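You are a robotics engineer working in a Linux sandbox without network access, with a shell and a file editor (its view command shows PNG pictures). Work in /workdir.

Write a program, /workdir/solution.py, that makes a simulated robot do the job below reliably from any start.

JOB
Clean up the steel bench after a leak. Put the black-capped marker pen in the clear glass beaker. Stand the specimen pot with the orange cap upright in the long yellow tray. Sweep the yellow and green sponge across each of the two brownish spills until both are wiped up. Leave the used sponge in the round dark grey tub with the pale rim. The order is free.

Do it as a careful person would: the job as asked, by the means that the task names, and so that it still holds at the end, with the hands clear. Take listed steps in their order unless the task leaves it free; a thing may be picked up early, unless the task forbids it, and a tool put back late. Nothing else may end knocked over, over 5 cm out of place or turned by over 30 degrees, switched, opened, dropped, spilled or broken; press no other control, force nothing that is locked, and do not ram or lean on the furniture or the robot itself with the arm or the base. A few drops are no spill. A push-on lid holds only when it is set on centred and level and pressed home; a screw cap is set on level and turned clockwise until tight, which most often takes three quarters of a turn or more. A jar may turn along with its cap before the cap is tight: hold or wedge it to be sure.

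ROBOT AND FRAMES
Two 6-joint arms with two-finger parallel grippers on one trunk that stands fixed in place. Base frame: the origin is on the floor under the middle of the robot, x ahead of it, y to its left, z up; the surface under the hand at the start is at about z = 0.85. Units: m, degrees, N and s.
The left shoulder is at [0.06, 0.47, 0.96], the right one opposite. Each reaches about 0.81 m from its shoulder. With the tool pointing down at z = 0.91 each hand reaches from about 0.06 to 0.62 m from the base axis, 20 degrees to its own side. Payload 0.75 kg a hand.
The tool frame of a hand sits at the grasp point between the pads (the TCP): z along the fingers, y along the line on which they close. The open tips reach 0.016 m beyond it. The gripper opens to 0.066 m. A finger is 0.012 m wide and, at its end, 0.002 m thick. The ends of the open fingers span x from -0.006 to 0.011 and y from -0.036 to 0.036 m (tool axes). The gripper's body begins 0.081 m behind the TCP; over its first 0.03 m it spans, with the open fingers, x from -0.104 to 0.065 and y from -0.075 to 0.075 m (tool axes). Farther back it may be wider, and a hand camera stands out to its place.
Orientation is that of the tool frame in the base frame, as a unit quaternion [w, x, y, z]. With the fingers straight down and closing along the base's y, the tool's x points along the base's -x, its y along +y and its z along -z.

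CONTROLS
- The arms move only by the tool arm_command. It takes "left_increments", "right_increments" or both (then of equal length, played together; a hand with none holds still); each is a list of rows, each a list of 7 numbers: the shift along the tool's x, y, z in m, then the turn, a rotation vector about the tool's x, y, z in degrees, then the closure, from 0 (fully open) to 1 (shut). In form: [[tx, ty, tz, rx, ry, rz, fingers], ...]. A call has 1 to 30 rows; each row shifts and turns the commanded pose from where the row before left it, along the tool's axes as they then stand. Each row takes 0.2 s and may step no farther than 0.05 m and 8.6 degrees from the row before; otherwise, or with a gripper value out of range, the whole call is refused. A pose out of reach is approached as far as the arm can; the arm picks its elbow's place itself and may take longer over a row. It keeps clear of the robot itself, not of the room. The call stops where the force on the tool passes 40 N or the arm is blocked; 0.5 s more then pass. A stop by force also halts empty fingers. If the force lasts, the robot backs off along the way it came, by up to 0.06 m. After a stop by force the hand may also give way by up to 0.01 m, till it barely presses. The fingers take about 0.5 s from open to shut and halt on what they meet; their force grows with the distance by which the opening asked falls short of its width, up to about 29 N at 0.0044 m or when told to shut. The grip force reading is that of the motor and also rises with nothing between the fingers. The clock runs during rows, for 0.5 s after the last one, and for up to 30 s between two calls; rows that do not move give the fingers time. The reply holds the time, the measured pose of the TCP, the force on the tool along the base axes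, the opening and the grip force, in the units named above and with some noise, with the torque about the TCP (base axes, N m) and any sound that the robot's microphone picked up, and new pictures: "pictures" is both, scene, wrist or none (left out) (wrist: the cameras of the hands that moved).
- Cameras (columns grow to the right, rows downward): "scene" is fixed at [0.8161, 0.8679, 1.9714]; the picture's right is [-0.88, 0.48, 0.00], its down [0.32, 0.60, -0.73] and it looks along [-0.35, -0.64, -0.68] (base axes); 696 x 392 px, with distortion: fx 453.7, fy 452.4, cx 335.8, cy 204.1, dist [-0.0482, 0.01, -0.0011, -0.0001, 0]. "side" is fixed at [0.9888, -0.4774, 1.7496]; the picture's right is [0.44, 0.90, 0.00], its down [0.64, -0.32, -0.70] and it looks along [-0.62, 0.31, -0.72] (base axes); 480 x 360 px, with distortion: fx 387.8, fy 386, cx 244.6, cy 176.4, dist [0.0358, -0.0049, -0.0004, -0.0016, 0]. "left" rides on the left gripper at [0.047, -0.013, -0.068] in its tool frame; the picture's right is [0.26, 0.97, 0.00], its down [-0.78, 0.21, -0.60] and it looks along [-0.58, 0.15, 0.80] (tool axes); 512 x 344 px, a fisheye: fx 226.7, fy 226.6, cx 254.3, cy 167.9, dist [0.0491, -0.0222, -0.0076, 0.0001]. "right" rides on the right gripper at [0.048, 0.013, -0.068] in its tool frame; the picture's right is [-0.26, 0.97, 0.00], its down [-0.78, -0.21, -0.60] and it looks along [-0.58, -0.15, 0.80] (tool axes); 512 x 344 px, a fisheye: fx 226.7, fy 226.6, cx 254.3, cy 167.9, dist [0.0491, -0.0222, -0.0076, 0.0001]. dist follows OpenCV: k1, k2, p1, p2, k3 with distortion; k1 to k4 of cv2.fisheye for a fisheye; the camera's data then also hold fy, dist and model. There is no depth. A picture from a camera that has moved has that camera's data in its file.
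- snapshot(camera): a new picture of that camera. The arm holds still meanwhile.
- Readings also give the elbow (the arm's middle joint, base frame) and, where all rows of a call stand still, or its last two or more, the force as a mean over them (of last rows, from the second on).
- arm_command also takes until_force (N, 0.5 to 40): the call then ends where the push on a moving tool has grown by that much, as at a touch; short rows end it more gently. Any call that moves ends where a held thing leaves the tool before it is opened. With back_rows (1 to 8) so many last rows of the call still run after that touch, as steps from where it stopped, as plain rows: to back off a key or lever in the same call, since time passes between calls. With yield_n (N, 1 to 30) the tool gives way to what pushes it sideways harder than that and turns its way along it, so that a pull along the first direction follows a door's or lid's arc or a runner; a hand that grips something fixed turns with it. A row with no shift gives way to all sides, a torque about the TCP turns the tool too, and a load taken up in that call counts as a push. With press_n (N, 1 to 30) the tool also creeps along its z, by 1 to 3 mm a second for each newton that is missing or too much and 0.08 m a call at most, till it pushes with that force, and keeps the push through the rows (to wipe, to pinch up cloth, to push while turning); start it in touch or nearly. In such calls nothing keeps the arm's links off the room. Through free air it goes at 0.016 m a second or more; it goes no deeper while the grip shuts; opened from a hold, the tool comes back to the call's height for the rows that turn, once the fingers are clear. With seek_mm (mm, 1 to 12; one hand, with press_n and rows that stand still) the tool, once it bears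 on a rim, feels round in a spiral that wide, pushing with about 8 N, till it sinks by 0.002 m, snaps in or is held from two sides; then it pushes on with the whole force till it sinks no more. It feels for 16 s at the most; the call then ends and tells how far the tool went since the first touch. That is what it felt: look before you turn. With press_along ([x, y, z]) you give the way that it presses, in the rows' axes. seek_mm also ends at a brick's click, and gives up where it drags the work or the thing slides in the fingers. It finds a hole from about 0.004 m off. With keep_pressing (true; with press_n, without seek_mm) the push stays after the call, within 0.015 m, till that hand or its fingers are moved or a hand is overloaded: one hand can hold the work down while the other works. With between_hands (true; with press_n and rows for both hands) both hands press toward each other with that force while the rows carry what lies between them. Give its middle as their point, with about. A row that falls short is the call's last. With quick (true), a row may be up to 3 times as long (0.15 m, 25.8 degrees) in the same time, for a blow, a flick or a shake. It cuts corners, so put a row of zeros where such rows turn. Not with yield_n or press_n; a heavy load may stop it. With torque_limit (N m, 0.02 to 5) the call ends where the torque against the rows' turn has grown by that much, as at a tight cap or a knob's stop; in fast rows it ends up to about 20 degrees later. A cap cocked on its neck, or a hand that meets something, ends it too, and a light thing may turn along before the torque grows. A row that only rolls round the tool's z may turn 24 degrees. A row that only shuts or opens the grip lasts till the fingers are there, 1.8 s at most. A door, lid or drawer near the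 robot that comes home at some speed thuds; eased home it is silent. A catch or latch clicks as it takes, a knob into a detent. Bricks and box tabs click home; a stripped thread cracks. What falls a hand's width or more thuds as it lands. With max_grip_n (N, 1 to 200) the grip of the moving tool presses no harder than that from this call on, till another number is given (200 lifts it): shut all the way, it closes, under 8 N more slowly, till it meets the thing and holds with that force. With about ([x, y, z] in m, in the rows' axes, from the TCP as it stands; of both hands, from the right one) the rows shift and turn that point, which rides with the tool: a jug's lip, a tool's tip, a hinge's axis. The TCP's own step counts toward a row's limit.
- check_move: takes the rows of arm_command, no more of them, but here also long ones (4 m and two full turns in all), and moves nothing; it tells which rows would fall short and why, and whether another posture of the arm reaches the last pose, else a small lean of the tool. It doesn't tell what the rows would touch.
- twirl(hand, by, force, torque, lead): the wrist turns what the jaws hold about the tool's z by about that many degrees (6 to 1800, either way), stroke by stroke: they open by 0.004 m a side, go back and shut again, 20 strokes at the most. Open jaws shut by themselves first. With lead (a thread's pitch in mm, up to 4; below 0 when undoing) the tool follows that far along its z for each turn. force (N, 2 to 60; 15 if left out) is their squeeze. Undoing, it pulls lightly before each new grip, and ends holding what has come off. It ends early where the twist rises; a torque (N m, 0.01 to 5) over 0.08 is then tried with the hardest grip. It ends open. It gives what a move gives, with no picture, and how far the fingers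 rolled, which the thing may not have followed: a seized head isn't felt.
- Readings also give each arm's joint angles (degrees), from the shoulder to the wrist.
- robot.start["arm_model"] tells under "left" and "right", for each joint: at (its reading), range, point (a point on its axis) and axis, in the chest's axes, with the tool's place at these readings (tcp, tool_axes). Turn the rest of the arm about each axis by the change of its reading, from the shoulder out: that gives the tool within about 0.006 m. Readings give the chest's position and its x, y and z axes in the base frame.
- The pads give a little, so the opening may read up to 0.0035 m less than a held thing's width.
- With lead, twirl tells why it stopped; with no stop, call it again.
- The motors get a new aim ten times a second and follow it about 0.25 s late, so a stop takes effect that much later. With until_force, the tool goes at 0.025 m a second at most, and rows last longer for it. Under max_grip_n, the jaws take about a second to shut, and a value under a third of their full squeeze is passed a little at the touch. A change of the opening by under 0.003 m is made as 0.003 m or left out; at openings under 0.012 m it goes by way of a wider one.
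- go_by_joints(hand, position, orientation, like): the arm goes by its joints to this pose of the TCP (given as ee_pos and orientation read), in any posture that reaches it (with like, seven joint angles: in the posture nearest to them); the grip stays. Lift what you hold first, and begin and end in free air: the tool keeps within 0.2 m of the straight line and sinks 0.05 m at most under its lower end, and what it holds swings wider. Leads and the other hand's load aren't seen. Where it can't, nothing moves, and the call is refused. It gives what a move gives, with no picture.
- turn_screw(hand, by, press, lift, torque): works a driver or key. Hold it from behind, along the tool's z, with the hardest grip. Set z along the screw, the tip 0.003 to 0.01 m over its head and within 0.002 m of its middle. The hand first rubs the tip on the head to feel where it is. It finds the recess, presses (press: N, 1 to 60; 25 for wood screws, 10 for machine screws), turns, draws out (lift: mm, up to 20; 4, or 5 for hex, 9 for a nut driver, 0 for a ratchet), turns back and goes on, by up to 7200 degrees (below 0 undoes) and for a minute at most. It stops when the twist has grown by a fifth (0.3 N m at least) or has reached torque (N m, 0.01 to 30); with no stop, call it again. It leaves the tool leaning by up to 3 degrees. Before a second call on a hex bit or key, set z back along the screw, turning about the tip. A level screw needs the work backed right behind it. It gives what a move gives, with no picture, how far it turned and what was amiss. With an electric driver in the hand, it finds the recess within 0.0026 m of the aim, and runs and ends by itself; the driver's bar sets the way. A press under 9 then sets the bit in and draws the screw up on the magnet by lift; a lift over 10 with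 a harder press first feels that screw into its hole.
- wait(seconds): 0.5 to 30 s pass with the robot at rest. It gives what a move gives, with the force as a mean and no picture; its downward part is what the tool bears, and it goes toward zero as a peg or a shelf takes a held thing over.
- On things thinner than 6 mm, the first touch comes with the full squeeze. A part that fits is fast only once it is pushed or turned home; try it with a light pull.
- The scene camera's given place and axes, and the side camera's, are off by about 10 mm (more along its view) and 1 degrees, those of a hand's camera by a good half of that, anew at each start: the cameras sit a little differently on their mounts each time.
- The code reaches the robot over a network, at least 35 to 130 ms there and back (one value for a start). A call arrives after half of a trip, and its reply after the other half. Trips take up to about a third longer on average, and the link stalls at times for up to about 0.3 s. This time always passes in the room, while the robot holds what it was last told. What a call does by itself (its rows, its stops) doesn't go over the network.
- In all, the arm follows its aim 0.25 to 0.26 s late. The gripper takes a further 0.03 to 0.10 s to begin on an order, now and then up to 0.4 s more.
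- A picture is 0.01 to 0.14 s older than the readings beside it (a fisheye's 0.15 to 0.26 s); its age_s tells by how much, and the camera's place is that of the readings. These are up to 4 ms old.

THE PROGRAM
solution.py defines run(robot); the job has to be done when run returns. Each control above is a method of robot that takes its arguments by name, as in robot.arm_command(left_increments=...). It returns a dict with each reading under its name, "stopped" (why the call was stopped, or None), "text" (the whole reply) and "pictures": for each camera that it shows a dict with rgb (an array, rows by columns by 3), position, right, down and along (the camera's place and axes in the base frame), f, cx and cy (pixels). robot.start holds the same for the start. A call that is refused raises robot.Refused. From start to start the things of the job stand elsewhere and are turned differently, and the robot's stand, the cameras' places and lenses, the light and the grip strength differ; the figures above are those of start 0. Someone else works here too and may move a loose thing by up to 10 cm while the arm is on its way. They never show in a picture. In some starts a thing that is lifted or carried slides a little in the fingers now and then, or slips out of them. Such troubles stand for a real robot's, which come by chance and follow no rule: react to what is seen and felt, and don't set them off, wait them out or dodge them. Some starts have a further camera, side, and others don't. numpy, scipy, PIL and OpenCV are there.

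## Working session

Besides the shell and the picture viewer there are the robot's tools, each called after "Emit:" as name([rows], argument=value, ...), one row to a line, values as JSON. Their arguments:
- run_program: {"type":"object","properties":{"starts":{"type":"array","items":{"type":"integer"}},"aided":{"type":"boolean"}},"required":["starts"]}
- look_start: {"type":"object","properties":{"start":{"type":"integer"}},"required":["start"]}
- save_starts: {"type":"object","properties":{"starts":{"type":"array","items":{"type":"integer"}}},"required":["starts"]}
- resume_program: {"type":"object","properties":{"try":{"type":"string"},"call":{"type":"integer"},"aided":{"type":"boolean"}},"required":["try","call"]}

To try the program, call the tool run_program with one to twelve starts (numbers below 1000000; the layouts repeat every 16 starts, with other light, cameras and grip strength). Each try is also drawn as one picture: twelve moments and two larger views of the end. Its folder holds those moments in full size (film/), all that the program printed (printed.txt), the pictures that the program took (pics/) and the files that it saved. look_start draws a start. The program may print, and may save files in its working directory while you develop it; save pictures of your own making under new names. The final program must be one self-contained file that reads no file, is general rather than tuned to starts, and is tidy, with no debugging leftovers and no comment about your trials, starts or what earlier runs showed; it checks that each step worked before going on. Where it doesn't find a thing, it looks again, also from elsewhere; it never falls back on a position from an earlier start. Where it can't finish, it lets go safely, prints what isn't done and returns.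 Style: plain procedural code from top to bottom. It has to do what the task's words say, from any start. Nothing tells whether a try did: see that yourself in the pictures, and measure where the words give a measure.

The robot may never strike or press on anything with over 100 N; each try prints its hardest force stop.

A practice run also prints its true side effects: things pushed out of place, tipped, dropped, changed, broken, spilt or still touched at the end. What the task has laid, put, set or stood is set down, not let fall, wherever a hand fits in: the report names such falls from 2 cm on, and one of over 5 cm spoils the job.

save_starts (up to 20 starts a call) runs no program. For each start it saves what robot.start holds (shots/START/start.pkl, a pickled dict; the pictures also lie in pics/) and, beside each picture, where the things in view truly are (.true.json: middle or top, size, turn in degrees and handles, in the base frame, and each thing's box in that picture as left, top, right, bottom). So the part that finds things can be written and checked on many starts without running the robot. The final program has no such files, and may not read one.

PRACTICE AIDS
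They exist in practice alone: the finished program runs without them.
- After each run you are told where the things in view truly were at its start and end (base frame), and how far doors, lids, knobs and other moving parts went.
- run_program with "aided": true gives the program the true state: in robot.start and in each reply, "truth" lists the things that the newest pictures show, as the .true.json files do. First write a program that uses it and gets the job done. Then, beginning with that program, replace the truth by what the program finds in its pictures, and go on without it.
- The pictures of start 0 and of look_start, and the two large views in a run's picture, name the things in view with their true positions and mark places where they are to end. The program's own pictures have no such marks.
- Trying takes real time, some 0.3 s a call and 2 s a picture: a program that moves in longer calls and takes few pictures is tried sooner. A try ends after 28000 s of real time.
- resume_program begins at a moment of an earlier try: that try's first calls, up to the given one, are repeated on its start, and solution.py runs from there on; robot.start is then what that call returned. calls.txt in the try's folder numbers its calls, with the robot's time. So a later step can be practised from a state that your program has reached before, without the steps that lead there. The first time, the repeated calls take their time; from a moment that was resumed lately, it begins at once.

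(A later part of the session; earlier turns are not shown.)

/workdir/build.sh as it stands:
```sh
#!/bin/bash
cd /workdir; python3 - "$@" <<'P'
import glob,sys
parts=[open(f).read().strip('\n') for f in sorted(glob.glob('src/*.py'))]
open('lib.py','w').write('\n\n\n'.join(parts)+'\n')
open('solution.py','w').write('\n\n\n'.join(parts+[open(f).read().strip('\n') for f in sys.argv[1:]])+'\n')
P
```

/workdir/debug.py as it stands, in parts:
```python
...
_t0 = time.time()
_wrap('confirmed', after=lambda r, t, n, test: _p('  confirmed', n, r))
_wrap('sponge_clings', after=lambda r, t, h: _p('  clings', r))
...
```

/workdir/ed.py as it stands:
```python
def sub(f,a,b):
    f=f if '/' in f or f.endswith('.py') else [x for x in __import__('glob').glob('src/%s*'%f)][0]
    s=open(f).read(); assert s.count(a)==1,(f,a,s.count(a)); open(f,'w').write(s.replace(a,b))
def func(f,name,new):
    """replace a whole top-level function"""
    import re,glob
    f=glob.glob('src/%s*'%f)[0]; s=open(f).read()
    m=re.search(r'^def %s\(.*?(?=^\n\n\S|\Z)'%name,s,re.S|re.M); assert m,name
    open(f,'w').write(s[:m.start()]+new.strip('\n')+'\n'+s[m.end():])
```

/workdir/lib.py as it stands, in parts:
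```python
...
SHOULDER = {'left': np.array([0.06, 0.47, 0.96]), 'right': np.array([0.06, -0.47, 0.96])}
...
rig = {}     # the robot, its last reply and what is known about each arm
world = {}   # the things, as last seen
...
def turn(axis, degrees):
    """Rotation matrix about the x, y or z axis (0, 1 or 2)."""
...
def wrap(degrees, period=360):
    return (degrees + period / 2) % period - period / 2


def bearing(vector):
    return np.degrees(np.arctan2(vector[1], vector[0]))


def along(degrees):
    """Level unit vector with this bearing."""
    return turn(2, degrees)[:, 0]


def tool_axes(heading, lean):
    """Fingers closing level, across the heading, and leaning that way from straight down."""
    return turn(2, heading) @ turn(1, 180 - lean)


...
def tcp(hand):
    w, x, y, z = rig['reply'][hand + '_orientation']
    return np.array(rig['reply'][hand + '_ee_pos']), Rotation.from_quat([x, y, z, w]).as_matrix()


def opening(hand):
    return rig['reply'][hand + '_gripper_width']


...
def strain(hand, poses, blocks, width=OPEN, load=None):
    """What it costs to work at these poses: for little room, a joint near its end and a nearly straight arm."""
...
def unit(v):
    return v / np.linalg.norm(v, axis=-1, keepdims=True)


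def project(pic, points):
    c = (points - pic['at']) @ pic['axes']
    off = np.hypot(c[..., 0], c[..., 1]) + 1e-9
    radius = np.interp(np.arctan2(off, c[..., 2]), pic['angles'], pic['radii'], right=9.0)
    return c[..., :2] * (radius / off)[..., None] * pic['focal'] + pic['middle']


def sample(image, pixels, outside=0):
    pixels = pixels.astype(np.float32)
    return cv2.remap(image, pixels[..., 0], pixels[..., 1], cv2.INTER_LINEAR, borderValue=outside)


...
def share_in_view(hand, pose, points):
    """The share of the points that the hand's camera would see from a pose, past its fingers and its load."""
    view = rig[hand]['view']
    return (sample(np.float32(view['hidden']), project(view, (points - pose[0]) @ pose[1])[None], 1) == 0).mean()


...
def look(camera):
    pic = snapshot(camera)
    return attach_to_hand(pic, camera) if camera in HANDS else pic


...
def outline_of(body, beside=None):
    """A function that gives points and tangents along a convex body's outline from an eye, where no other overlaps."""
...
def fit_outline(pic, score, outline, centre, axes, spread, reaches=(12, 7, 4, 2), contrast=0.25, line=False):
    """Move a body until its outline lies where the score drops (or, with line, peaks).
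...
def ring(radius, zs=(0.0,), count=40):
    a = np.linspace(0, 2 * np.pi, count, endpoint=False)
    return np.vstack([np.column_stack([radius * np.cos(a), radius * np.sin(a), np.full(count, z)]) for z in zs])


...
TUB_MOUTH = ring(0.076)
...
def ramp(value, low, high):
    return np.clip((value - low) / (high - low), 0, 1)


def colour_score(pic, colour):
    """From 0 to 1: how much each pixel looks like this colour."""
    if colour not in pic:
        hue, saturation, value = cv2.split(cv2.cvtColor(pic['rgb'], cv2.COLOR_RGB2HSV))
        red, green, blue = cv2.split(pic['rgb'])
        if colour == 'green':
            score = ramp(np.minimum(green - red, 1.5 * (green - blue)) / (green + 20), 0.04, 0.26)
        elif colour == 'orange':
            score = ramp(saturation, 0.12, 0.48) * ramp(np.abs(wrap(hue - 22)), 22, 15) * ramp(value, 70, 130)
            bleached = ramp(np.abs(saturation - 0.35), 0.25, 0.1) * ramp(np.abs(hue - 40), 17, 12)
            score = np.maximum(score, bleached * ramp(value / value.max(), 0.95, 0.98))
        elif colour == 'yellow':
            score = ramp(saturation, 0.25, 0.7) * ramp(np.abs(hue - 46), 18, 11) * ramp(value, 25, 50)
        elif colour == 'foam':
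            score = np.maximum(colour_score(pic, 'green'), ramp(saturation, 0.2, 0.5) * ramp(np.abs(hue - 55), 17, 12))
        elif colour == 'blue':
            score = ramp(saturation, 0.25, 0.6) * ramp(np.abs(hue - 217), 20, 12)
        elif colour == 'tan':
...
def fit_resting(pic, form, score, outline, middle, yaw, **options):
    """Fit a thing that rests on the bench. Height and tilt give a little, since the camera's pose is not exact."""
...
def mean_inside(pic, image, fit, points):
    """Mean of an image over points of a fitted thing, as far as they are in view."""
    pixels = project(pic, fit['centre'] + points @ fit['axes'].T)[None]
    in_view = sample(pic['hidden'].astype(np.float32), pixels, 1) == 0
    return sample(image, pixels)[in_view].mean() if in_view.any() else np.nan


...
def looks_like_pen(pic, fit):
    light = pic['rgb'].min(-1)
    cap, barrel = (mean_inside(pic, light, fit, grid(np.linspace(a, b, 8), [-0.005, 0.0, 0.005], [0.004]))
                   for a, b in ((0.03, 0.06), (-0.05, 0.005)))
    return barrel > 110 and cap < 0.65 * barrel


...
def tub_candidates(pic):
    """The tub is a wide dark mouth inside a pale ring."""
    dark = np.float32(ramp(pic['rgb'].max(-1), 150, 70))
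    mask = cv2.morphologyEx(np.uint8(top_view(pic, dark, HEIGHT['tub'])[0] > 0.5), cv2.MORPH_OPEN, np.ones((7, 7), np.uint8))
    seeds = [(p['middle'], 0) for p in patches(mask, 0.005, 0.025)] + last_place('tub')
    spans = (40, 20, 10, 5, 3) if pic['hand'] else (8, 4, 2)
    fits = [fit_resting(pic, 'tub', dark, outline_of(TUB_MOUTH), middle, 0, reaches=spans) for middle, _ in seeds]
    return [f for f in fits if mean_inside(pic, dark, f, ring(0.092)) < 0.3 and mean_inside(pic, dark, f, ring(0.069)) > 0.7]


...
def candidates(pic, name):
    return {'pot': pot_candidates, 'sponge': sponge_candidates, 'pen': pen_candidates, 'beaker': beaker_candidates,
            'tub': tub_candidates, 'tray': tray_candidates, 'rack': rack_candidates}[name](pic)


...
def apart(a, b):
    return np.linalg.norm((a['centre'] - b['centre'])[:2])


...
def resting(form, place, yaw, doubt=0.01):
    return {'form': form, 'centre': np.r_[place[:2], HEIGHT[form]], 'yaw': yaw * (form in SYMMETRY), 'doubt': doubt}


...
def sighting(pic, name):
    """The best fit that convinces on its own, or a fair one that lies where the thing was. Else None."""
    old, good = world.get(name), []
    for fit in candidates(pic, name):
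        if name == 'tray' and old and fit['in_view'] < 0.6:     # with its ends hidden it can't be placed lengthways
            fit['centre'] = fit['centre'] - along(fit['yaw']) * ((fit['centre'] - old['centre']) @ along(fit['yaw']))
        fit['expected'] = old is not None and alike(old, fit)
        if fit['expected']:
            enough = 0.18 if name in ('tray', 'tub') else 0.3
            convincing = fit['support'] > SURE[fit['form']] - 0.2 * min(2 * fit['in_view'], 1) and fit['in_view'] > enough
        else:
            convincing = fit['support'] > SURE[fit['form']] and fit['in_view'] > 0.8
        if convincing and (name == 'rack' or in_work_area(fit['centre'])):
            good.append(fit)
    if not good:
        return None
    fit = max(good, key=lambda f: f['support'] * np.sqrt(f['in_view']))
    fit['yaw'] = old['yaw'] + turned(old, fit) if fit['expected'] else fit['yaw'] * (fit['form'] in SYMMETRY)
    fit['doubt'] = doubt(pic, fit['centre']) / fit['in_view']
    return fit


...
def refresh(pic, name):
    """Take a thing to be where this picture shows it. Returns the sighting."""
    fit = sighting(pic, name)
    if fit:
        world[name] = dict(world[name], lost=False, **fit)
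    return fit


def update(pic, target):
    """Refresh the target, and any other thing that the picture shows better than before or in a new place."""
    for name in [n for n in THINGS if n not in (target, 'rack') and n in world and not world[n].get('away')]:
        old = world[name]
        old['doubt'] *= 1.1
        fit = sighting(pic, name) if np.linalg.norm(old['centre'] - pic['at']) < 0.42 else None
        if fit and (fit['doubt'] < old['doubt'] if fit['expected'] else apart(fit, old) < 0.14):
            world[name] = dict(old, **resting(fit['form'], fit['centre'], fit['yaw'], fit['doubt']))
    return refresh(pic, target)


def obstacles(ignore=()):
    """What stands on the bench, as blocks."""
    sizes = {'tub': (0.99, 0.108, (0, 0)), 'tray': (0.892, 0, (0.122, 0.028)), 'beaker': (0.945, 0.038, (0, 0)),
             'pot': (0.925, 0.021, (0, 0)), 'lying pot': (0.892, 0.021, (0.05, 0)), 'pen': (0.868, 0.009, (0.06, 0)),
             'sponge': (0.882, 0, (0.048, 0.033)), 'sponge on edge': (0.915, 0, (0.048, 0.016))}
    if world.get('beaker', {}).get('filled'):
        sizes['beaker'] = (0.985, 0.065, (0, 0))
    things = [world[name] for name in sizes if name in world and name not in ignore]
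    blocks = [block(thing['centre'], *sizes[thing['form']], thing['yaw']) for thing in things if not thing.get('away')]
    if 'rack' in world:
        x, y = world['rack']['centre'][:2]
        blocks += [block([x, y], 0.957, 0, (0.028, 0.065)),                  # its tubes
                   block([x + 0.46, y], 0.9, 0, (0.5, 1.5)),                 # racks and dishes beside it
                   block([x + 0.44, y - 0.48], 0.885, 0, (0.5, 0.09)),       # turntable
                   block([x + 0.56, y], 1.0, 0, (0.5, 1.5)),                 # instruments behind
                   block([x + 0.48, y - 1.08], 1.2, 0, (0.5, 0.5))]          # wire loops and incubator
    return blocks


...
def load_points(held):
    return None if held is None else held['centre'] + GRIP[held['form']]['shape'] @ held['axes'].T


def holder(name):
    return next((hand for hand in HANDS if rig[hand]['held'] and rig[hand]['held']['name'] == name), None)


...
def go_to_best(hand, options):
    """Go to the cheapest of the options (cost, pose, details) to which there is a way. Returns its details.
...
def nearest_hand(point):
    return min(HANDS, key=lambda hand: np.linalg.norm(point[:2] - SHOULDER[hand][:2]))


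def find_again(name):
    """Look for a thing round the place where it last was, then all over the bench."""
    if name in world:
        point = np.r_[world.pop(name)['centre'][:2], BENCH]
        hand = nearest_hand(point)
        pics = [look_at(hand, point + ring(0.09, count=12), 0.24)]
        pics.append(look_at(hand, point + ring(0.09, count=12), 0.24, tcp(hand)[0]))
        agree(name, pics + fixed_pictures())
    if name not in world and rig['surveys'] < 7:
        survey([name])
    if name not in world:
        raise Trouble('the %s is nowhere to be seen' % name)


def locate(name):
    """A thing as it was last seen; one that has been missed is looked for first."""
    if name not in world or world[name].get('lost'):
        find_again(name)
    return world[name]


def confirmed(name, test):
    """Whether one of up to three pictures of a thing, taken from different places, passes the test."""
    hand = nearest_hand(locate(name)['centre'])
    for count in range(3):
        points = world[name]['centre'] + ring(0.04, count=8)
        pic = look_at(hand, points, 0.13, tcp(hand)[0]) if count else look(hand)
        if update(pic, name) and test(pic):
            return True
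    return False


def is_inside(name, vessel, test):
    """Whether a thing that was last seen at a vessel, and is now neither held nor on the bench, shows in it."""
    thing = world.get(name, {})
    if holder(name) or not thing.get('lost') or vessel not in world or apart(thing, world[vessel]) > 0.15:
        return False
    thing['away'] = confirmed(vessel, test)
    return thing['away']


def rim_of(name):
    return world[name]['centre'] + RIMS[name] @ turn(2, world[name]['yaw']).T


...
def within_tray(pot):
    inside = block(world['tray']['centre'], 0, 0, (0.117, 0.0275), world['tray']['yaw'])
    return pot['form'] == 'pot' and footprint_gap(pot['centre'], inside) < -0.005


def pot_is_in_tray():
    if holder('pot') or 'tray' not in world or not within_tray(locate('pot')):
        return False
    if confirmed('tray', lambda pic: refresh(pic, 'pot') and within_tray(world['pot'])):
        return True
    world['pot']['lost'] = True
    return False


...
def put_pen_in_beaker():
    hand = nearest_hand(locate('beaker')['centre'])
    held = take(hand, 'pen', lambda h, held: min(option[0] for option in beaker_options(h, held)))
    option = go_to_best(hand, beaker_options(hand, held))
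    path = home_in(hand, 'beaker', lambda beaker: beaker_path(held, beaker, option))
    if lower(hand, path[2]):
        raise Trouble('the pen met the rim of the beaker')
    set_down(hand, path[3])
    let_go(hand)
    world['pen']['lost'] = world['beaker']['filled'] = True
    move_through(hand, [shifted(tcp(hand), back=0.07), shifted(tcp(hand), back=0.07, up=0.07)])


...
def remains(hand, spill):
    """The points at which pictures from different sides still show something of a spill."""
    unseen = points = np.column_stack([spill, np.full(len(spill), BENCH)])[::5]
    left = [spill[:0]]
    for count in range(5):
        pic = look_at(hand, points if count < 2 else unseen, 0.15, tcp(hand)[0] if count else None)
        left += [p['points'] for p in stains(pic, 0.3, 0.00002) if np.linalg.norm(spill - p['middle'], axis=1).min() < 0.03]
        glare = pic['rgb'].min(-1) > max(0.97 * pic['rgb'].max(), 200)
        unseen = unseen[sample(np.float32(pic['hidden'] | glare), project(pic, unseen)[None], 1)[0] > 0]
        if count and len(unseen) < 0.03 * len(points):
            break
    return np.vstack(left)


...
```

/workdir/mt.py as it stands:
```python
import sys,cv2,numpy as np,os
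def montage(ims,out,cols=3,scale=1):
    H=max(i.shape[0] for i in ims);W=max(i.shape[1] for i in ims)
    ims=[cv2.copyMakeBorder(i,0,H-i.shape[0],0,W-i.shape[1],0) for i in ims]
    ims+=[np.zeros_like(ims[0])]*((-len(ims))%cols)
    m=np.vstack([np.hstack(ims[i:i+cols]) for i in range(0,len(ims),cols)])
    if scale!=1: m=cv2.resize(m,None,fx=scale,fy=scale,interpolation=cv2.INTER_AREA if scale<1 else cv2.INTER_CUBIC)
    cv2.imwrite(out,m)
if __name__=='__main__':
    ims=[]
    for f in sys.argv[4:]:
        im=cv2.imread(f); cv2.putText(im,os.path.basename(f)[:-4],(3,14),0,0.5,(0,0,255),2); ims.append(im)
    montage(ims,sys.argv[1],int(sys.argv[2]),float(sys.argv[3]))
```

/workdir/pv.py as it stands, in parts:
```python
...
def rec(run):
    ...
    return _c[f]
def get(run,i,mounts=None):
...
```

View /workdir/v/a.png

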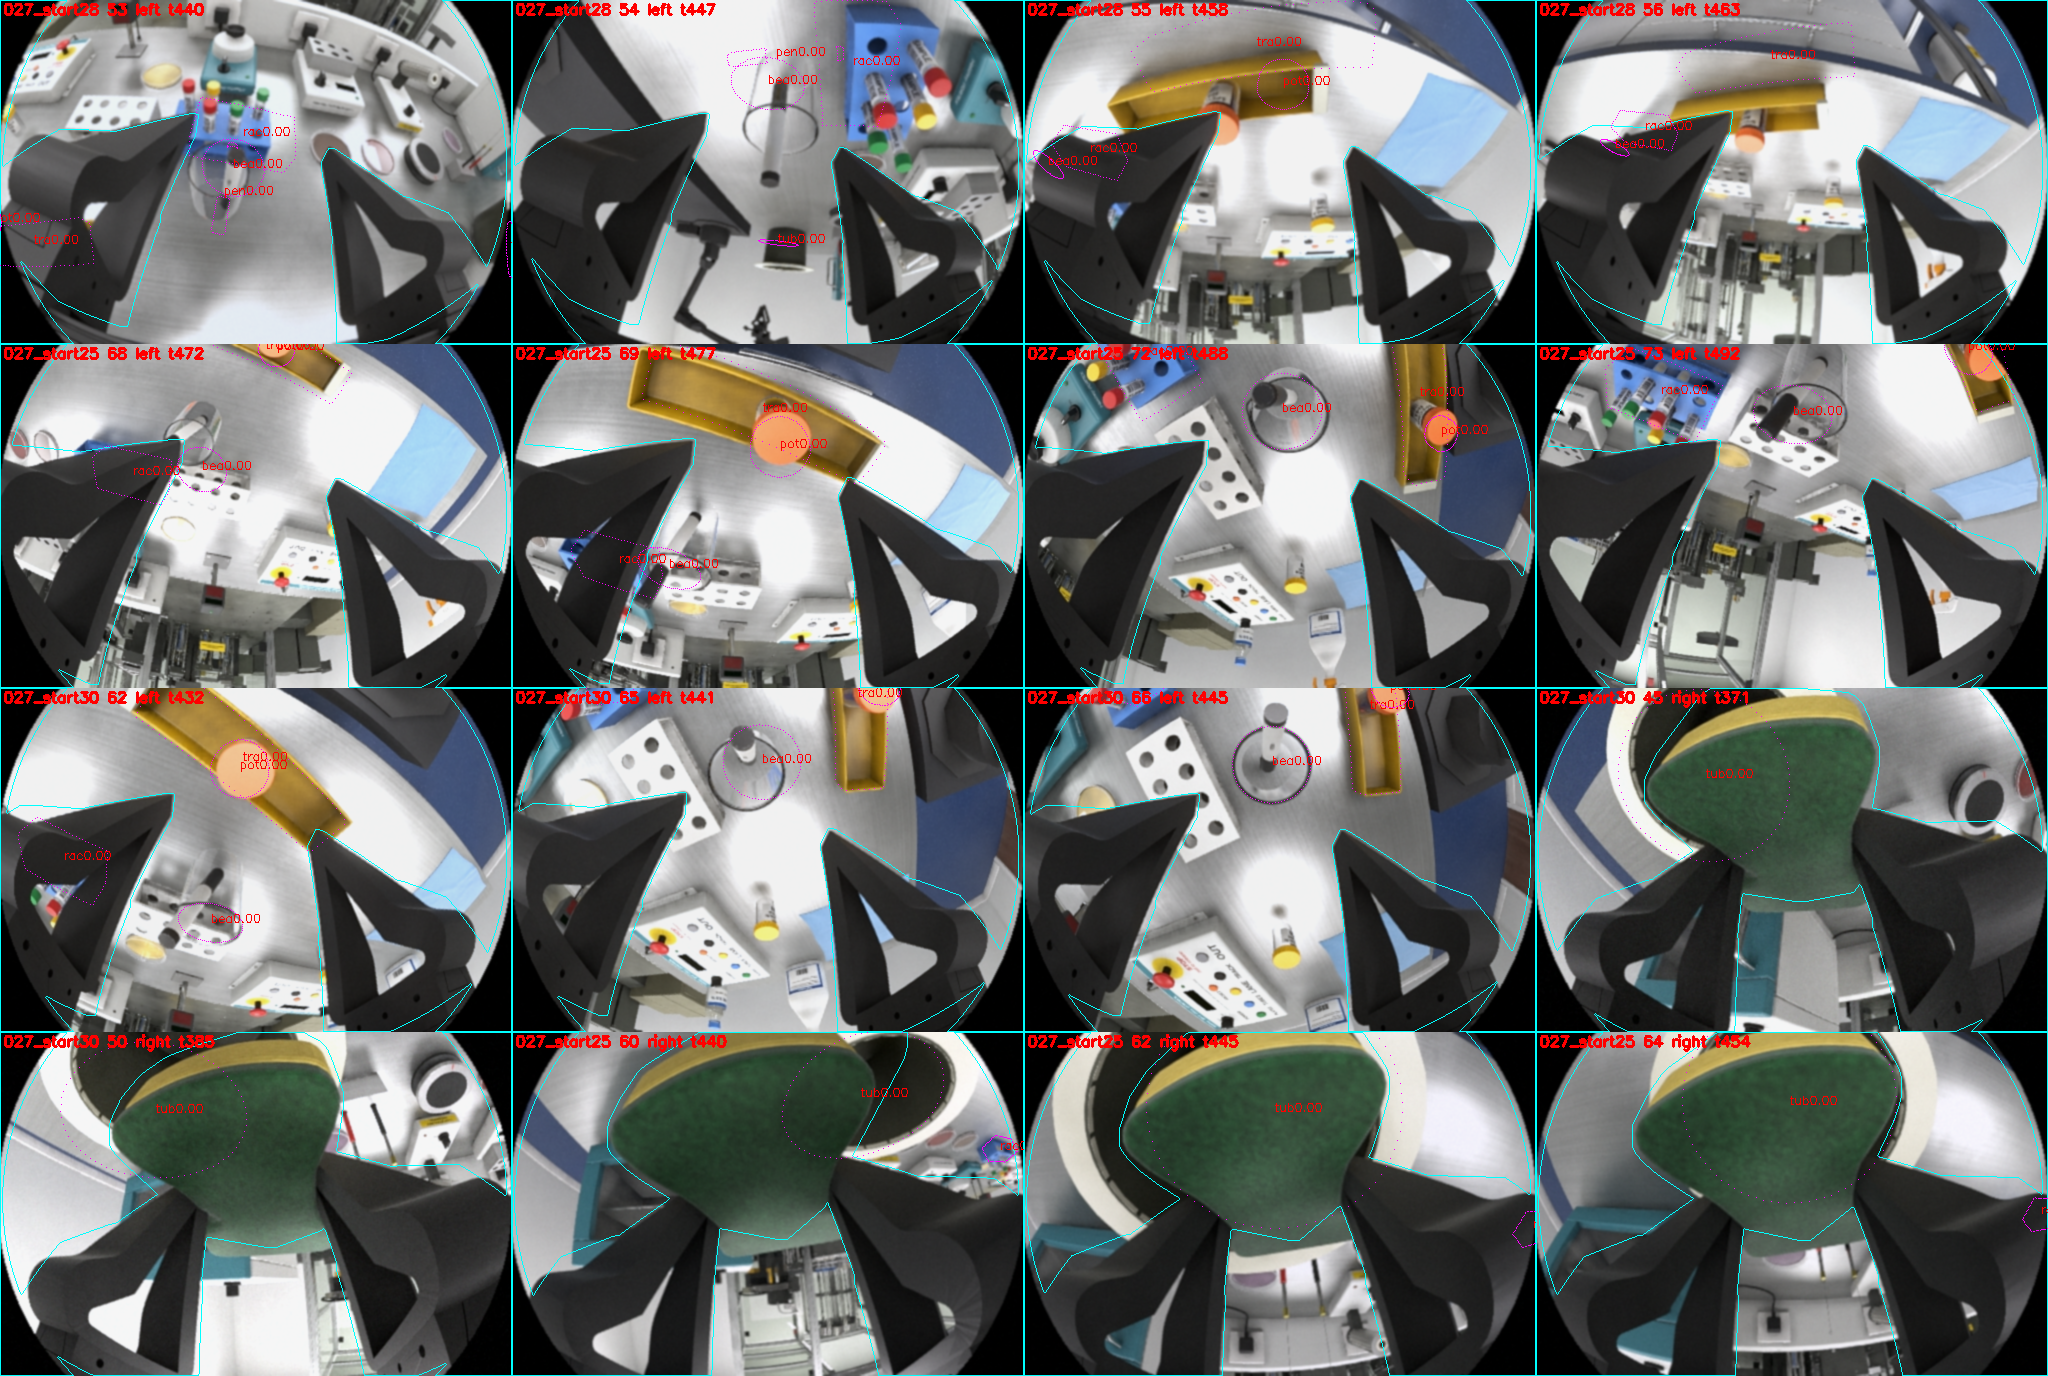

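```bash
cd /workdir && cat > t23.py <<'E'
import numpy as np,lib as S,cv2,sys
from pv import get,rec
for run,idx in (('027_start30',[45,50,55,56,57]),('027_start25',[60,61,62,63,64,65])):
  for i in idx:
    p=get(run,i); w=S.world['tub']
    dark = np.float32(S.ramp(p['rgb'].max(-1), 150, 70))
    o=[]
    for spans in ((40,20,10,5,3),(20,10,5,3)):
        f=S.fit_resting(p,'tub',dark,S.outline_of(S.TUB_MOUTH),w['centre'],0,reaches=spans)
        o.append('%s s%.2f v%.2f ring %.2f in %.2f'%(f['centre'].round(3),f['support'],f['in_view'],S.mean_inside(p,dark,f,S.ring(0.092)),S.mean_inside(p,dark,f,S.ring(0.069))))
    print(run[9:],i,w['centre'].round(3),' | '.join(o), 'share %.2f'%S.share_in_view('right',S.tcp('right'),S.rim_of('tub')))
for run,idx in (('027_start30',[62]),('027_start25',[69])):
  for i in idx:
    p=get(run,i); hsv=cv2.cvtColor(p['rgb'],cv2.COLOR_RGB2HSV)
    f=max(S.candidates(p,'pot'),key=lambda f:f['support']); print(f['support'],f['in_view'],f['centre'])
    for r in (0.017,0.026):
        px=S.project(p,f['centre']+S.ring(r,count=8))[None]; print(r,np.round(S.sample(hsv,px)[0],2).tolist(),np.round(S.sample(S.colour_score(p,'orange'),px)[0],2))
E
python3 t23.py | sed 's/\.0,/,/g; s/\([0-9]\.[0-9][0-9]\)[0-9]\{4,\}/\1/g'
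```

```text
30 45 [ 0.33  -0.536  0.99 ] [ 0.33  -0.511  0.989] s0.93 v0.17 ring 0.00 in 1.00 | [ 0.331 -0.51   0.991] s0.87 v0.19 ring 0.00 in 1.00 share 0.50
30 50 [ 0.342 -0.564  0.99 ] [ 0.325 -0.513  0.983] s0.75 v0.15 ring 0.00 in 1.00 | [ 0.326 -0.515  0.982] s0.75 v0.15 ring 0.00 in 1.00 share 0.50
30 55 [ 0.34  -0.554  0.99 ] [ 0.334 -0.532  1.007] s0.87 v0.47 ring 0.00 in 1.00 | [ 0.334 -0.532  1.007] s0.84 v0.47 ring 0.00 in 1.00 share 0.53
30 56 [ 0.334 -0.532  1.007] [ 0.336 -0.516  0.996] s1.00 v0.24 ring 0.00 in 1.00 | [ 0.336 -0.515  0.996] s1.00 v0.24 ring 0.00 in 1.00 share 0.28
30 57 [ 0.336 -0.516  0.996] [ 0.332 -0.518  0.998] s1.00 v0.25 ring 0.00 in 1.00 | [ 0.332 -0.519  0.998] s1.00 v0.24 ring 0.00 in 1.00 share 0.23
25 60 [ 0.32  -0.436  0.99 ] [ 0.321 -0.411  0.975] s0.88 v0.42 ring 0.00 in 1.00 | [ 0.314 -0.418  0.98 ] s0.77 v0.39 ring 0.00 in 0.88 share 0.45
25 61 [ 0.323 -0.407  0.973] [ 0.368 -0.422  0.994] s0.33 v0.26 ring 0.18 in 0.67 | [ 0.323 -0.407  0.99 ] s0.00 v0.10 ring 0.32 in 0.00 share 0.00
25 62 [ 0.323 -0.407  0.973] [ 0.325 -0.435  1.001] s0.81 v0.39 ring 0.02 in 0.83 | [ 0.332 -0.42   0.992] s0.21 v0.42 ring 0.31 in 0.73 share 0.25
25 63 [ 0.325 -0.435  1.001] [ 0.322 -0.442  0.992] s0.92 v0.47 ring 0.00 in 1.00 | [ 0.321 -0.442  0.992] s0.92 v0.47 ring 0.00 in 1.00 share 0.47
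25 64 [ 0.322 -0.441  0.992] [ 0.317 -0.431  0.988] s0.44 v0.20 ring 0.00 in 1.00 | [ 0.321 -0.432  0.989] s0.81 v0.20 ring 0.00 in 1.00 share 0.07
25 65 [ 0.322 -0.441  0.992] [ 0.329 -0.438  1.006] s0.45 v0.36 ring 0.14 in 0.73 | [ 0.321 -0.434  0.994] s0.83 v0.23 ring 0.27 in 0.96 share 0.28
0.7625 1.0 [0.5949 0.3776 0.919 ]
0.017 [[54.13, 0.36, 240.5], [46.18, 0.41, 238.5], [49.88, 0.38, 241.08], [47.93, 0.37, 238.27], [51.04, 0.34, 239.17], [44.59, 0.40, 226.53], [44.56, 0.40, 212.08], [45.52, 0.40, 236.41]] [0.57 1.   1.   1.   0.97 0.   0.   0.92]
0.026 [[52.68, 0.33, 238.0], [44.59, 0.34, 229.38], [45.27, 0.30, 236.47], [44, 0.25, 226.27], [49.29, 0.25, 237.27], [43.41, 0.28, 231.33], [44.11, 0.37, 207.47], [44.59, 0.37, 228.63]] [0.86 0.03 0.96 0.13 0.92 0.36 0.   0.05]
0.6625 1.0 [0.5761 0.4116 0.8977]
0.017 [[48.09, 0.23, 233.27], [44.86, 0.15, 225.53], [44.52, 0.34, 232.07], [49.09, 0.36, 241.38], [48.86, 0.37, 240.36], [45, 0.40, 237.10], [44.45, 0.40, 237.66], [48.33, 0.36, 243.85]] [0.32 0.   0.11 0.99 0.91 0.55 0.62 1.  ]
0.026 [[41.34, 0.05, 197.94], [137.94, 0.01, 192.02], [30.36, 0.02, 198.94], [43.54, 0.27, 232.44], [54.25, 0.07, 244.5], [46.34, 0.25, 225.08], [43.84, 0.37, 219.94], [44.29, 0.27, 223.99]] [0.   0.   0.   0.29 0.   0.   0.02 0.08]
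```

```bash
cd /workdir && cat > t23.py <<'E'
import numpy as np,lib as S,cv2,sys
from pv import get,rec
from mt import montage
ims=[]
for run,idx in (('027_start30',[62,63]),('027_start25',[69,70]),('023_start11',[25]),('022_start5',[52]),('023_start4',[52,53])):
  for i in idx:
    p=get(run,i); hsv=cv2.cvtColor(p['rgb'],cv2.COLOR_RGB2HSV)
    w=S.world['pot']; sc=S.colour_score(p,'orange')
    f=S.fit_resting(p,'pot',sc,S.outline_of(S.POT_CAP),w['centre'],0,reaches=(25,14,8,4,2) if p['hand'] else (6,4,2)); print(run,i,round(f['support'],2),f['in_view'],f['centre'])
    for r in (0.014,0.027):
        px=S.project(p,f['centre']+S.ring(r,count=8))[None]; print('  ',r,[(int(a),round(float(b),2),int(c)) for a,b,c in S.sample(hsv,px)[0]][:8 if r>0.02 else 2])
    u=S.project(p,f['centre']).astype(int); x0=max(u[0]-60,0); y0=max(u[1]-60,0)
    ims.append(cv2.resize(np.uint8(p['rgb'][y0:y0+120,x0:x0+120,::-1]),(200,200))); ims.append(cv2.cvtColor(cv2.resize(np.uint8(255*sc[y0:y0+120,x0:x0+120]),(200,200)),cv2.COLOR_GRAY2BGR))
montage(ims,'v/a.png',8,1)
E
python3 t23.py
```

```text
027_start30 62 0.69 1.0 [0.2845 0.3937 0.9261]
   0.014 [(28, 0.43, 240), (29, 0.43, 241)]
   0.027 [(15, 0.04, 148), (38, 0.93, 150), (39, 0.69, 167), (38, 0.68, 160), (41, 0.62, 205), (40, 0.66, 174), (40, 0.6, 186), (24, 0.02, 149)]
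027_start30 63 0.88 1.0 [0.2824 0.3856 0.9209]
   0.014 [(20, 0.56, 235), (21, 0.54, 234)]
   0.027 [(18, 0.25, 197), (21, 0.46, 224), (33, 0.82, 123), (38, 0.62, 130), (39, 0.58, 149), (15, 0.59, 85), (38, 0.81, 103), (338, 0.01, 180)]
027_start25 69 0.64 1.0 [0.2519 0.4767 0.9178]
   0.014 [(23, 0.59, 245), (23, 0.61, 244)]
   0.027 [(302, 0.01, 169), (38, 0.31, 195), (35, 0.46, 143), (37, 0.61, 157), (35, 0.62, 122), (37, 0.34, 165), (41, 0.86, 113), (20, 0.02, 140)]
027_start25 70 0.88 1.0 [0.242  0.4998 0.9151]
   0.014 [(27, 0.48, 245), (28, 0.48, 244)]
   0.027 [(20, 0.02, 204), (25, 0.39, 240), (28, 0.44, 243), (35, 0.84, 80), (38, 0.62, 137), (16, 0.5, 115), (17, 0.69, 170), (325, 0.01, 212)]
023_start11 25 0.75 0.7875 [0.2924 0.3999 0.9265]
   0.014 [(22, 0.45, 245), (23, 0.43, 247)]
   0.027 [(37, 0.37, 191), (16, 0.31, 104), (34, 0.6, 103), (121, 0.0, 247), (11, 0.21, 65), (21, 0.22, 152), (31, 0.71, 105), (38, 0.41, 175)]
022_start5 52 0.55 1.0 [0.302  0.4083 0.9257]
   0.014 [(25, 0.49, 252), (25, 0.49, 252)]
   0.027 [(8, 0.04, 120), (38, 0.43, 148), (34, 0.57, 143), (33, 0.6, 133), (37, 0.36, 203), (36, 0.66, 108), (39, 0.64, 169), (40, 0.77, 159)]
023_start4 52 0.68 1.0 [0.4583 0.2753 0.9146]
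   0.014 [(19, 0.62, 252), (18, 0.62, 251)]
   0.027 [(28, 0.52, 160), (20, 0.4, 117), (29, 0.67, 100), (30, 0.33, 157), (38, 0.02, 252), (30, 0.5, 140), (30, 0.65, 124), (29, 0.51, 159)]
023_start4 53 0.71 1.0 [0.4503 0.2818 0.9149]
   0.014 [(23, 0.54, 183), (24, 0.6, 196)]
   0.027 [(26, 0.07, 204), (34, 0.36, 149), (31, 0.69, 139), (26, 0.63, 173), (26, 0.58, 188), (21, 0.67, 176), (18, 0.65, 136), (27, 0.28, 160)]
```

View /workdir/v/a.png

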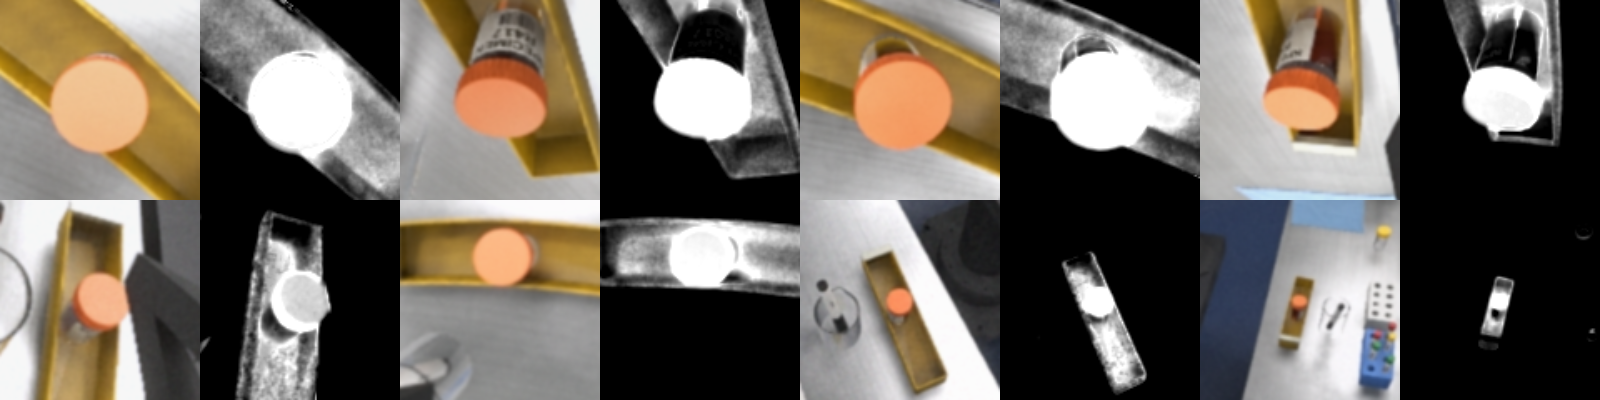

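```bash
cd /workdir && cat ev2.py | head -50; ls shots | tr '\n' ' '; ls *.pkl data* 2>/dev/null
```

```text
import os; os.environ['OMP_NUM_THREADS']='1'; os.environ['OPENBLAS_NUM_THREADS']='1'
from ev import *
import multiprocessing as mp
cv2.setNumThreads(1)
names=sys.argv[1:] or ['sponge','pot','tray','tub','pen','beaker','rack']
def job(f):
    out=[]
    for k,p in enumerate(load(f)):
        for n in names:
            t=truth_xy(p['T'],n); t3=np.r_[t,S.HEIGHT[n]]
            u=S.project(p,t3); vis=S.sample(p['hidden'].astype(np.float32),u[None,None],1)[0,0]==0
            S.world.clear()
            if n!='rack': S.world['rack']={'centre':np.r_[truth_xy(p['T'],'rack'),0.9],'yaw':90}
            fs=[x for x in S.candidates(p,n) if n=='rack' or S.in_work_area(x['centre'])]
            for x in fs: x['err']=x['centre']-t3; x['range']=np.linalg.norm(x['centre']-p['at'])
            out.append(dict(f=f,k=k,tag=p['tag'],name=n,vis=vis,fits=fs,hand=p['hand'],range=np.linalg.norm(t3-p['at']),steep=(p['at'][2]-t3[2])/np.linalg.norm((t3-p['at'])[:2])))
    return out
if __name__=='__main__':
    with mp.Pool(2) as P: R=sum(P.map(job,FILES),[])
    pickle.dump(R,open('v/ev2.pkl','wb'))
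    for n in names:
        rs=[r for r in R if r['name']==n]
        tp=[];fp=[];miss=[]
        for r in rs:
            lim=0.025+0.1*min(r['range'],0.4)
            g=[x for x in r['fits'] if np.hypot(*x['err'][:2])<lim]; b=[x for x in r['fits'] if np.hypot(*x['err'][:2])>=lim]
            if g: tp.append((max(g,key=lambda x:x['support']),r))
            elif r['vis'] and r['steep']>0.6 and r['range']<0.4: miss.append(r['tag'])
            fp+=[(x,r) for x in b]
        print('==',n,'tp',len(tp),'miss',len(miss),miss[:12])
        near=[x for x,r in tp if r['range']<0.45 and r['steep']>0.6 and x['in_view']>0.6]
        print('  tp support pct',np.percentile([x['support'] for x in near],[0,5,10,25,50]),len(near),' err xy/z mm',np.percentile([np.hypot(*x['err'][:2])*1e3 for x in near],[50,90,100]),np.percentile([x['err'][2]*1e3 for x in near],[0,10,50,90,100]))
        print('  scene',[(round(float(x['support']),2),(x['err']*1e3).round().tolist()) for x,r in tp if not r['hand']])
        fp.sort(key=lambda a:-a[0]['support']*(a[0]['in_view']>0.85))
        for x,r in fp[:6]: print('  fp',r['tag'],'sup %.2f view %.2f range %.2f'%(x['support'],x['in_view'],x['range']),x['centre'],{k:round(float(x[k]),2) for k in('plain','stray','line') if k in x})
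0 1 10 11 12 13 14 15 16 17 18 19 2 3 4 5 6 7 8 9 fing.pkl
```

```bash
cd /workdir && sed -i "s/            S.world.clear()/            S.world.clear(); S.rig['handled']=set()/" ev2.py && timeout 280 python3 ev2.py pot | cut -c1-330; python3 - <<'E'
from ed import *
sub('60',"""            score = ramp(saturation, 0.12, 0.48) * ramp(np.abs(wrap(hue - 22)), 22, 15) * ramp(value, 70, 130)
""","""            yellowest = 27 + 10 * ramp(value / value.max(), 0.8, 0.92)     # strong light turns the cap yellowish
            score = ramp(saturation, 0.12, 0.48) * ramp(hue, 0, 7) * ramp(hue - yellowest, 7, 0) * ramp(value, 70, 130)
""")
E
./build.sh debug.py; python3 t23.py | grep start;  timeout 280 python3 ev2.py pot | cut -c1-330
```

```text
== pot tp 75 miss 0 []
  tp support pct [0.95  0.975 0.975 0.988 1.   ] 47  err xy/z mm [ 6.378 13.888 26.746] [-11.623  -4.884   0.68    3.723  11.341]
  scene [(1.0, [6.0, -15.0, -0.0]), (1.0, [-24.0, 8.0, -0.0]), (0.97, [7.0, -23.0, 1.0]), (1.0, [21.0, 7.0, -0.0]), (1.0, [13.0, -12.0, 0.0])]
  fp start4 19 survey sup 0.90 view 1.00 range 0.50 [0.428 0.068 0.954] {}
  fp start1 3 survey sup 0.90 view 1.00 range 0.46 [0.379 0.124 0.932] {}
  fp start1 3 survey sup 0.89 view 1.00 range 0.46 [0.379 0.123 0.932] {}
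  fp start13 3 survey sup 0.86 view 0.95 range 0.50 [0.425 0.078 0.935] {}
  fp start4 19 survey sup 0.85 view 1.00 range 0.50 [0.426 0.072 0.957] {}
  fp start4 19 survey sup 0.85 view 1.00 range 0.50 [0.427 0.071 0.956] {}
027_start30 62 0.95 1.0 [0.2873 0.3941 0.9186]
027_start30 63 0.92 1.0 [0.2844 0.3872 0.9185]
027_start25 69 0.96 1.0 [0.2518 0.4769 0.918 ]
027_start25 70 0.96 1.0 [0.2427 0.5012 0.914 ]
023_start11 25 0.95 0.8 [0.2918 0.3993 0.924 ]
022_start5 52 0.92 1.0 [0.3021 0.4091 0.9216]
023_start4 52 0.92 1.0 [0.4596 0.2755 0.915 ]
023_start4 53 0.85 1.0 [0.4491 0.2779 0.9146]
== pot tp 76 miss 0 []
  tp support pct [0.95  0.975 0.975 0.988 1.   ] 47  err xy/z mm [ 6.378 13.888 26.746] [-11.623  -4.884   0.68    3.723  11.341]
  scene [(1.0, [6.0, -15.0, -0.0]), (1.0, [-24.0, 8.0, -0.0]), (0.97, [7.0, -23.0, 1.0]), (1.0, [21.0, 7.0, -0.0]), (1.0, [13.0, -12.0, 0.0])]
  fp start4 19 survey sup 0.90 view 1.00 range 0.50 [0.427 0.07  0.956] {}
  fp start1 3 survey sup 0.90 view 1.00 range 0.46 [0.379 0.124 0.932] {}
  fp start1 3 survey sup 0.89 view 1.00 range 0.46 [0.379 0.123 0.932] {}
  fp start4 19 survey sup 0.88 view 1.00 range 0.50 [0.427 0.069 0.955] {}
  fp start1 3 survey sup 0.88 view 1.00 range 0.46 [0.38  0.122 0.93 ] {}
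  fp start13 3 survey sup 0.87 view 0.95 range 0.51 [0.426 0.076 0.934] {}
```

```bash
cd /workdir && cat > t24.py <<'E'
import os; os.environ['OMP_NUM_THREADS']='1'
import numpy as np,lib as S,cv2,sys,multiprocessing as mp,pickle
from pv import get,rec
def job(run):
    out=[]
    R=rec(run)
    for i in range(len(R)):
        b=R[i]['world'].get('beaker')
        if R[i]['camera']!='left' or not b or R[i]['arms']['left']['held']: continue
        p=get(run,i)
        if np.linalg.norm(b['centre']-p['at'])>0.27: continue
        if not S.refresh(p,'beaker'): continue
        best=(0,0,False)
        for yaw in range(0, 360, 45):
            for tilt in (-62, 118):
                centre = S.world['beaker']['centre'] + 0.011 * S.along(yaw) - 0.025 * S.UP
                fit = S.fit_outline(p, S.colour_score(p, 'dark'), S.pen_outline, centre, S.turn(2, yaw) @ S.turn(1, tilt),[0.008, 0.008, 0.004, 8, 8, 8], (16, 9, 6, 3, 2), 0.18)
                if fit['in_view']>0.5:
                    ok=S.looks_like_pen(p,fit)
                    best=max(best,(fit['support']+ok,fit['support'],ok,yaw,tilt,np.degrees(np.arccos(abs(S.unit(p['at']-fit['centre'])@fit['axes'][:,0])))))
        out.append((run,i,bool(b.get('filled')),best))
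    return out
if __name__=='__main__':
  with mp.Pool(2) as P: R=sum(P.map(job,sys.argv[1:]),[])
  pickle.dump(R,open('v/t24.pkl','wb'))
  for pos in (True,False):
    print(pos,' '.join('%s/%d:%.2f%s@%d'%(r[9:],i,b[1],'+' if b[2] else '-',b[5] if len(b)>3 else -1) for r,i,f,b in R if f==pos))
E
timeout 550 python3 t24.py 027_start18 027_start22 027_start25 027_start28 027_start29 027_start30 023_start4 023_start10 023_start11 023_start15
```

```text
True 18/51:0.82+@42 18/52:0.82+@41 18/57:0.70+@36 18/58:0.93+@56 22/23:0.88+@53 22/57:0.88+@37 25/32:0.92+@51 25/69:0.96+@61 25/72:0.38+@18 25/73:0.57+@19 25/74:0.70+@13 25/75:0.82+@38 25/84:0.37-@14 25/94:0.57+@33 25/104:0.60+@34 25/114:0.37-@15 25/124:0.62+@34 25/134:0.63+@35 28/53:0.28+@44 28/54:0.97+@49 28/62:0.33+@38 28/63:0.95+@42 29/21:0.93+@52 29/51:0.38+@18 29/52:0.92+@46 30/21:0.95+@38 30/62:0.95+@38 30/65:0.87-@3 30/66:0.43+@19 30/67:0.53+@9 30/68:0.87+@30 30/77:0.32+@22 30/87:0.67-@20 30/97:0.70-@21 30/107:0.32+@23 30/117:0.30+@25 30/127:0.70-@21 4/26:0.90+@36 4/68:0.75+@39 10/61:0.85+@41 10/62:0.87+@41 10/64:0.88+@41 11/25:0.95+@41 11/57:0.95+@40 11/58:0.93+@40 15/57:0.97+@40 15/58:0.97+@40 15/60:0.98+@39
False 25/17:0.32+@38 30/15:0.23-@26 10/23:0.25+@41 10/24:0.38+@42 11/16:0.23-@29 11/17:0.22+@46
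```

```bash
cd /workdir && python3 - <<'E'
from ed import *
sub('70',"""        if fit and (fit['doubt'] < old['doubt'] if fit['expected'] else apart(fit, old) < 0.14):""",
"""        if fit and (fit['doubt'] < old['doubt'] if fit['expected'] else 2.5 * fit['doubt'] < apart(fit, old) < 0.14):""")
sub('70',"enough = 0.18 if name in ('tray', 'tub') else 0.3","enough = {'tray': 0.18, 'tub': 0.12}.get(name, 0.3)")
sub('60',"""    spans = (40, 20, 10, 5, 3) if pic['hand'] else (8, 4, 2)
    fits = [fit_resting(pic, 'tub', dark, outline_of(TUB_MOUTH), middle, 0, reaches=spans) for middle, _ in seeds]
""","""    fits = [fit_resting(pic, 'tub', dark, outline_of(TUB_MOUTH), middle, 0, reaches=spans) for middle, _ in seeds
            for spans in ([(40, 20, 10, 5, 3), (20, 10, 5, 3)] if pic['hand'] else [(8, 4, 2)])]
""")
func('80','look_at','''
def look_at(hand, points, distance, earlier=()):
    """Take a picture from where the points are best in view, and from another side than the earlier pictures."""
    middle, options = points.mean(0), []
    blocks, load = obstacles(), load_points(rig[hand]['held'])
    offsets = [[0, aside, distance] for aside in (0.0, -0.1, 0.1)]
    if load is None:
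        offsets = [offsets[0], [-0.5 * distance, 0, 0.85 * distance]]
    for heading in bearing(middle - SHOULDER[hand]) + np.arange(-120, 121, 30):
        for lean in (-12, 0, 15, 30):
            for offset in offsets:
                axes = tool_axes(heading, lean)
                pose = middle - axes @ offset, axes
                side = unit(pose[0] + axes @ rig[hand]['view']['at'] - middle)
                cost = strain(hand, [pose], blocks, opening(hand), load) + abs(lean) / 15 + 3 * (1 - side[2])
                cost += 20 * (1 - share_in_view(hand, pose, points)) + np.linalg.norm(axes - tcp(hand)[1]) / 2
                cost += 12 * max([0.0] + [0.8 - np.linalg.norm(side - unit(pic['at'] - middle)) for pic in earlier])
                options.append((cost, pose, None))
    go_to_best(hand, options)
    return look(hand)
''')
sub('80',"""        pics.append(look_at(hand, point + ring(0.09, count=12), 0.24, tcp(hand)[0]))""","""        pics.append(look_at(hand, point + ring(0.09, count=12), 0.24, pics))""")
func('80','confirmed','''
def confirmed(name, test):
    """Whether one of up to four pictures of a thing, taken from different sides, passes the test."""
    hand, pics = nearest_hand(locate(name)['centre']), []
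    for count in range(4):
        points = world[name]['centre'] + ring(0.04, count=8)
        pics.append(look_at(hand, points, 0.13, pics[1:]) if count else look(hand))
        if update(pics[-1], name) and test(pics[-1]):
            return True
    return False
''')
func('80','is_inside','''
def is_inside(name, vessel, test):
    """Whether a thing that was last seen at a vessel, or is nowhere on the bench, shows in that vessel."""
    if holder(name) or vessel not in world:
        return False
    if name in world and not (world[name].get('lost') and apart(world[name], world[vessel]) < 0.15):
        return False
    inside = confirmed(vessel, test)
    if inside or name in world:
        world[name] = dict(resting(name, world[vessel]['centre'], 0), lost=True, away=inside)
    return inside
''')
sub('80',"rig['surveys'] < 7","rig['surveys'] < 5")
sub('90',"""    if holder('pot') or 'tray' not in world or not within_tray(locate('pot')):""","""    if holder('pot') or 'tray' not in world or apart(locate('pot'), world['tray']) > 0.17:""")
sub('90',"""    left = [spill[:0]]
    for count in range(5):
        pic = look_at(hand, points if count < 2 else unseen, 0.15, tcp(hand)[0] if count else None)
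""","""    left, pics = [spill[:0]], []
    for count in range(5):
        pic = look_at(hand, points if count < 2 else unseen, 0.15, pics)
        pics.append(pic)
""")
E
./build.sh debug.py; grep -n "look_at" src/*.py exp*.py
```

```text
src/80_act.py:48:def look_at(hand, points, distance, earlier=()):
src/80_act.py:123:        pics = [look_at(hand, point + ring(0.09, count=12), 0.24)]
src/80_act.py:124:        pics.append(look_at(hand, point + ring(0.09, count=12), 0.24, pics))
src/80_act.py:144:        pics.append(look_at(hand, points, 0.13, pics[1:]) if count else look(hand))
src/90_job.py:162:        pic = look_at(hand, points if count < 2 else unseen, 0.15, pics)
```

```bash
cd /workdir && python3 - <<'E'
from ed import *
sub('80',"""        world[name] = dict(resting(name, world[vessel]['centre'], 0), lost=True, away=inside)""",
"""        world[name] = dict(world.get(name) or resting(name, world[vessel]['centre'], 0), lost=True, away=inside)""")
sub('70',"""    if world.get('beaker', {}).get('filled'):
""","""    if 'pen' not in world or world['pen'].get('lost'):     # then it may be sticking out of the beaker
""")
sub('90',"world['pen']['lost'] = world['beaker']['filled'] = True","world['pen']['lost'] = True")
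E
./build.sh debug.py
```

```text
(no output)
```

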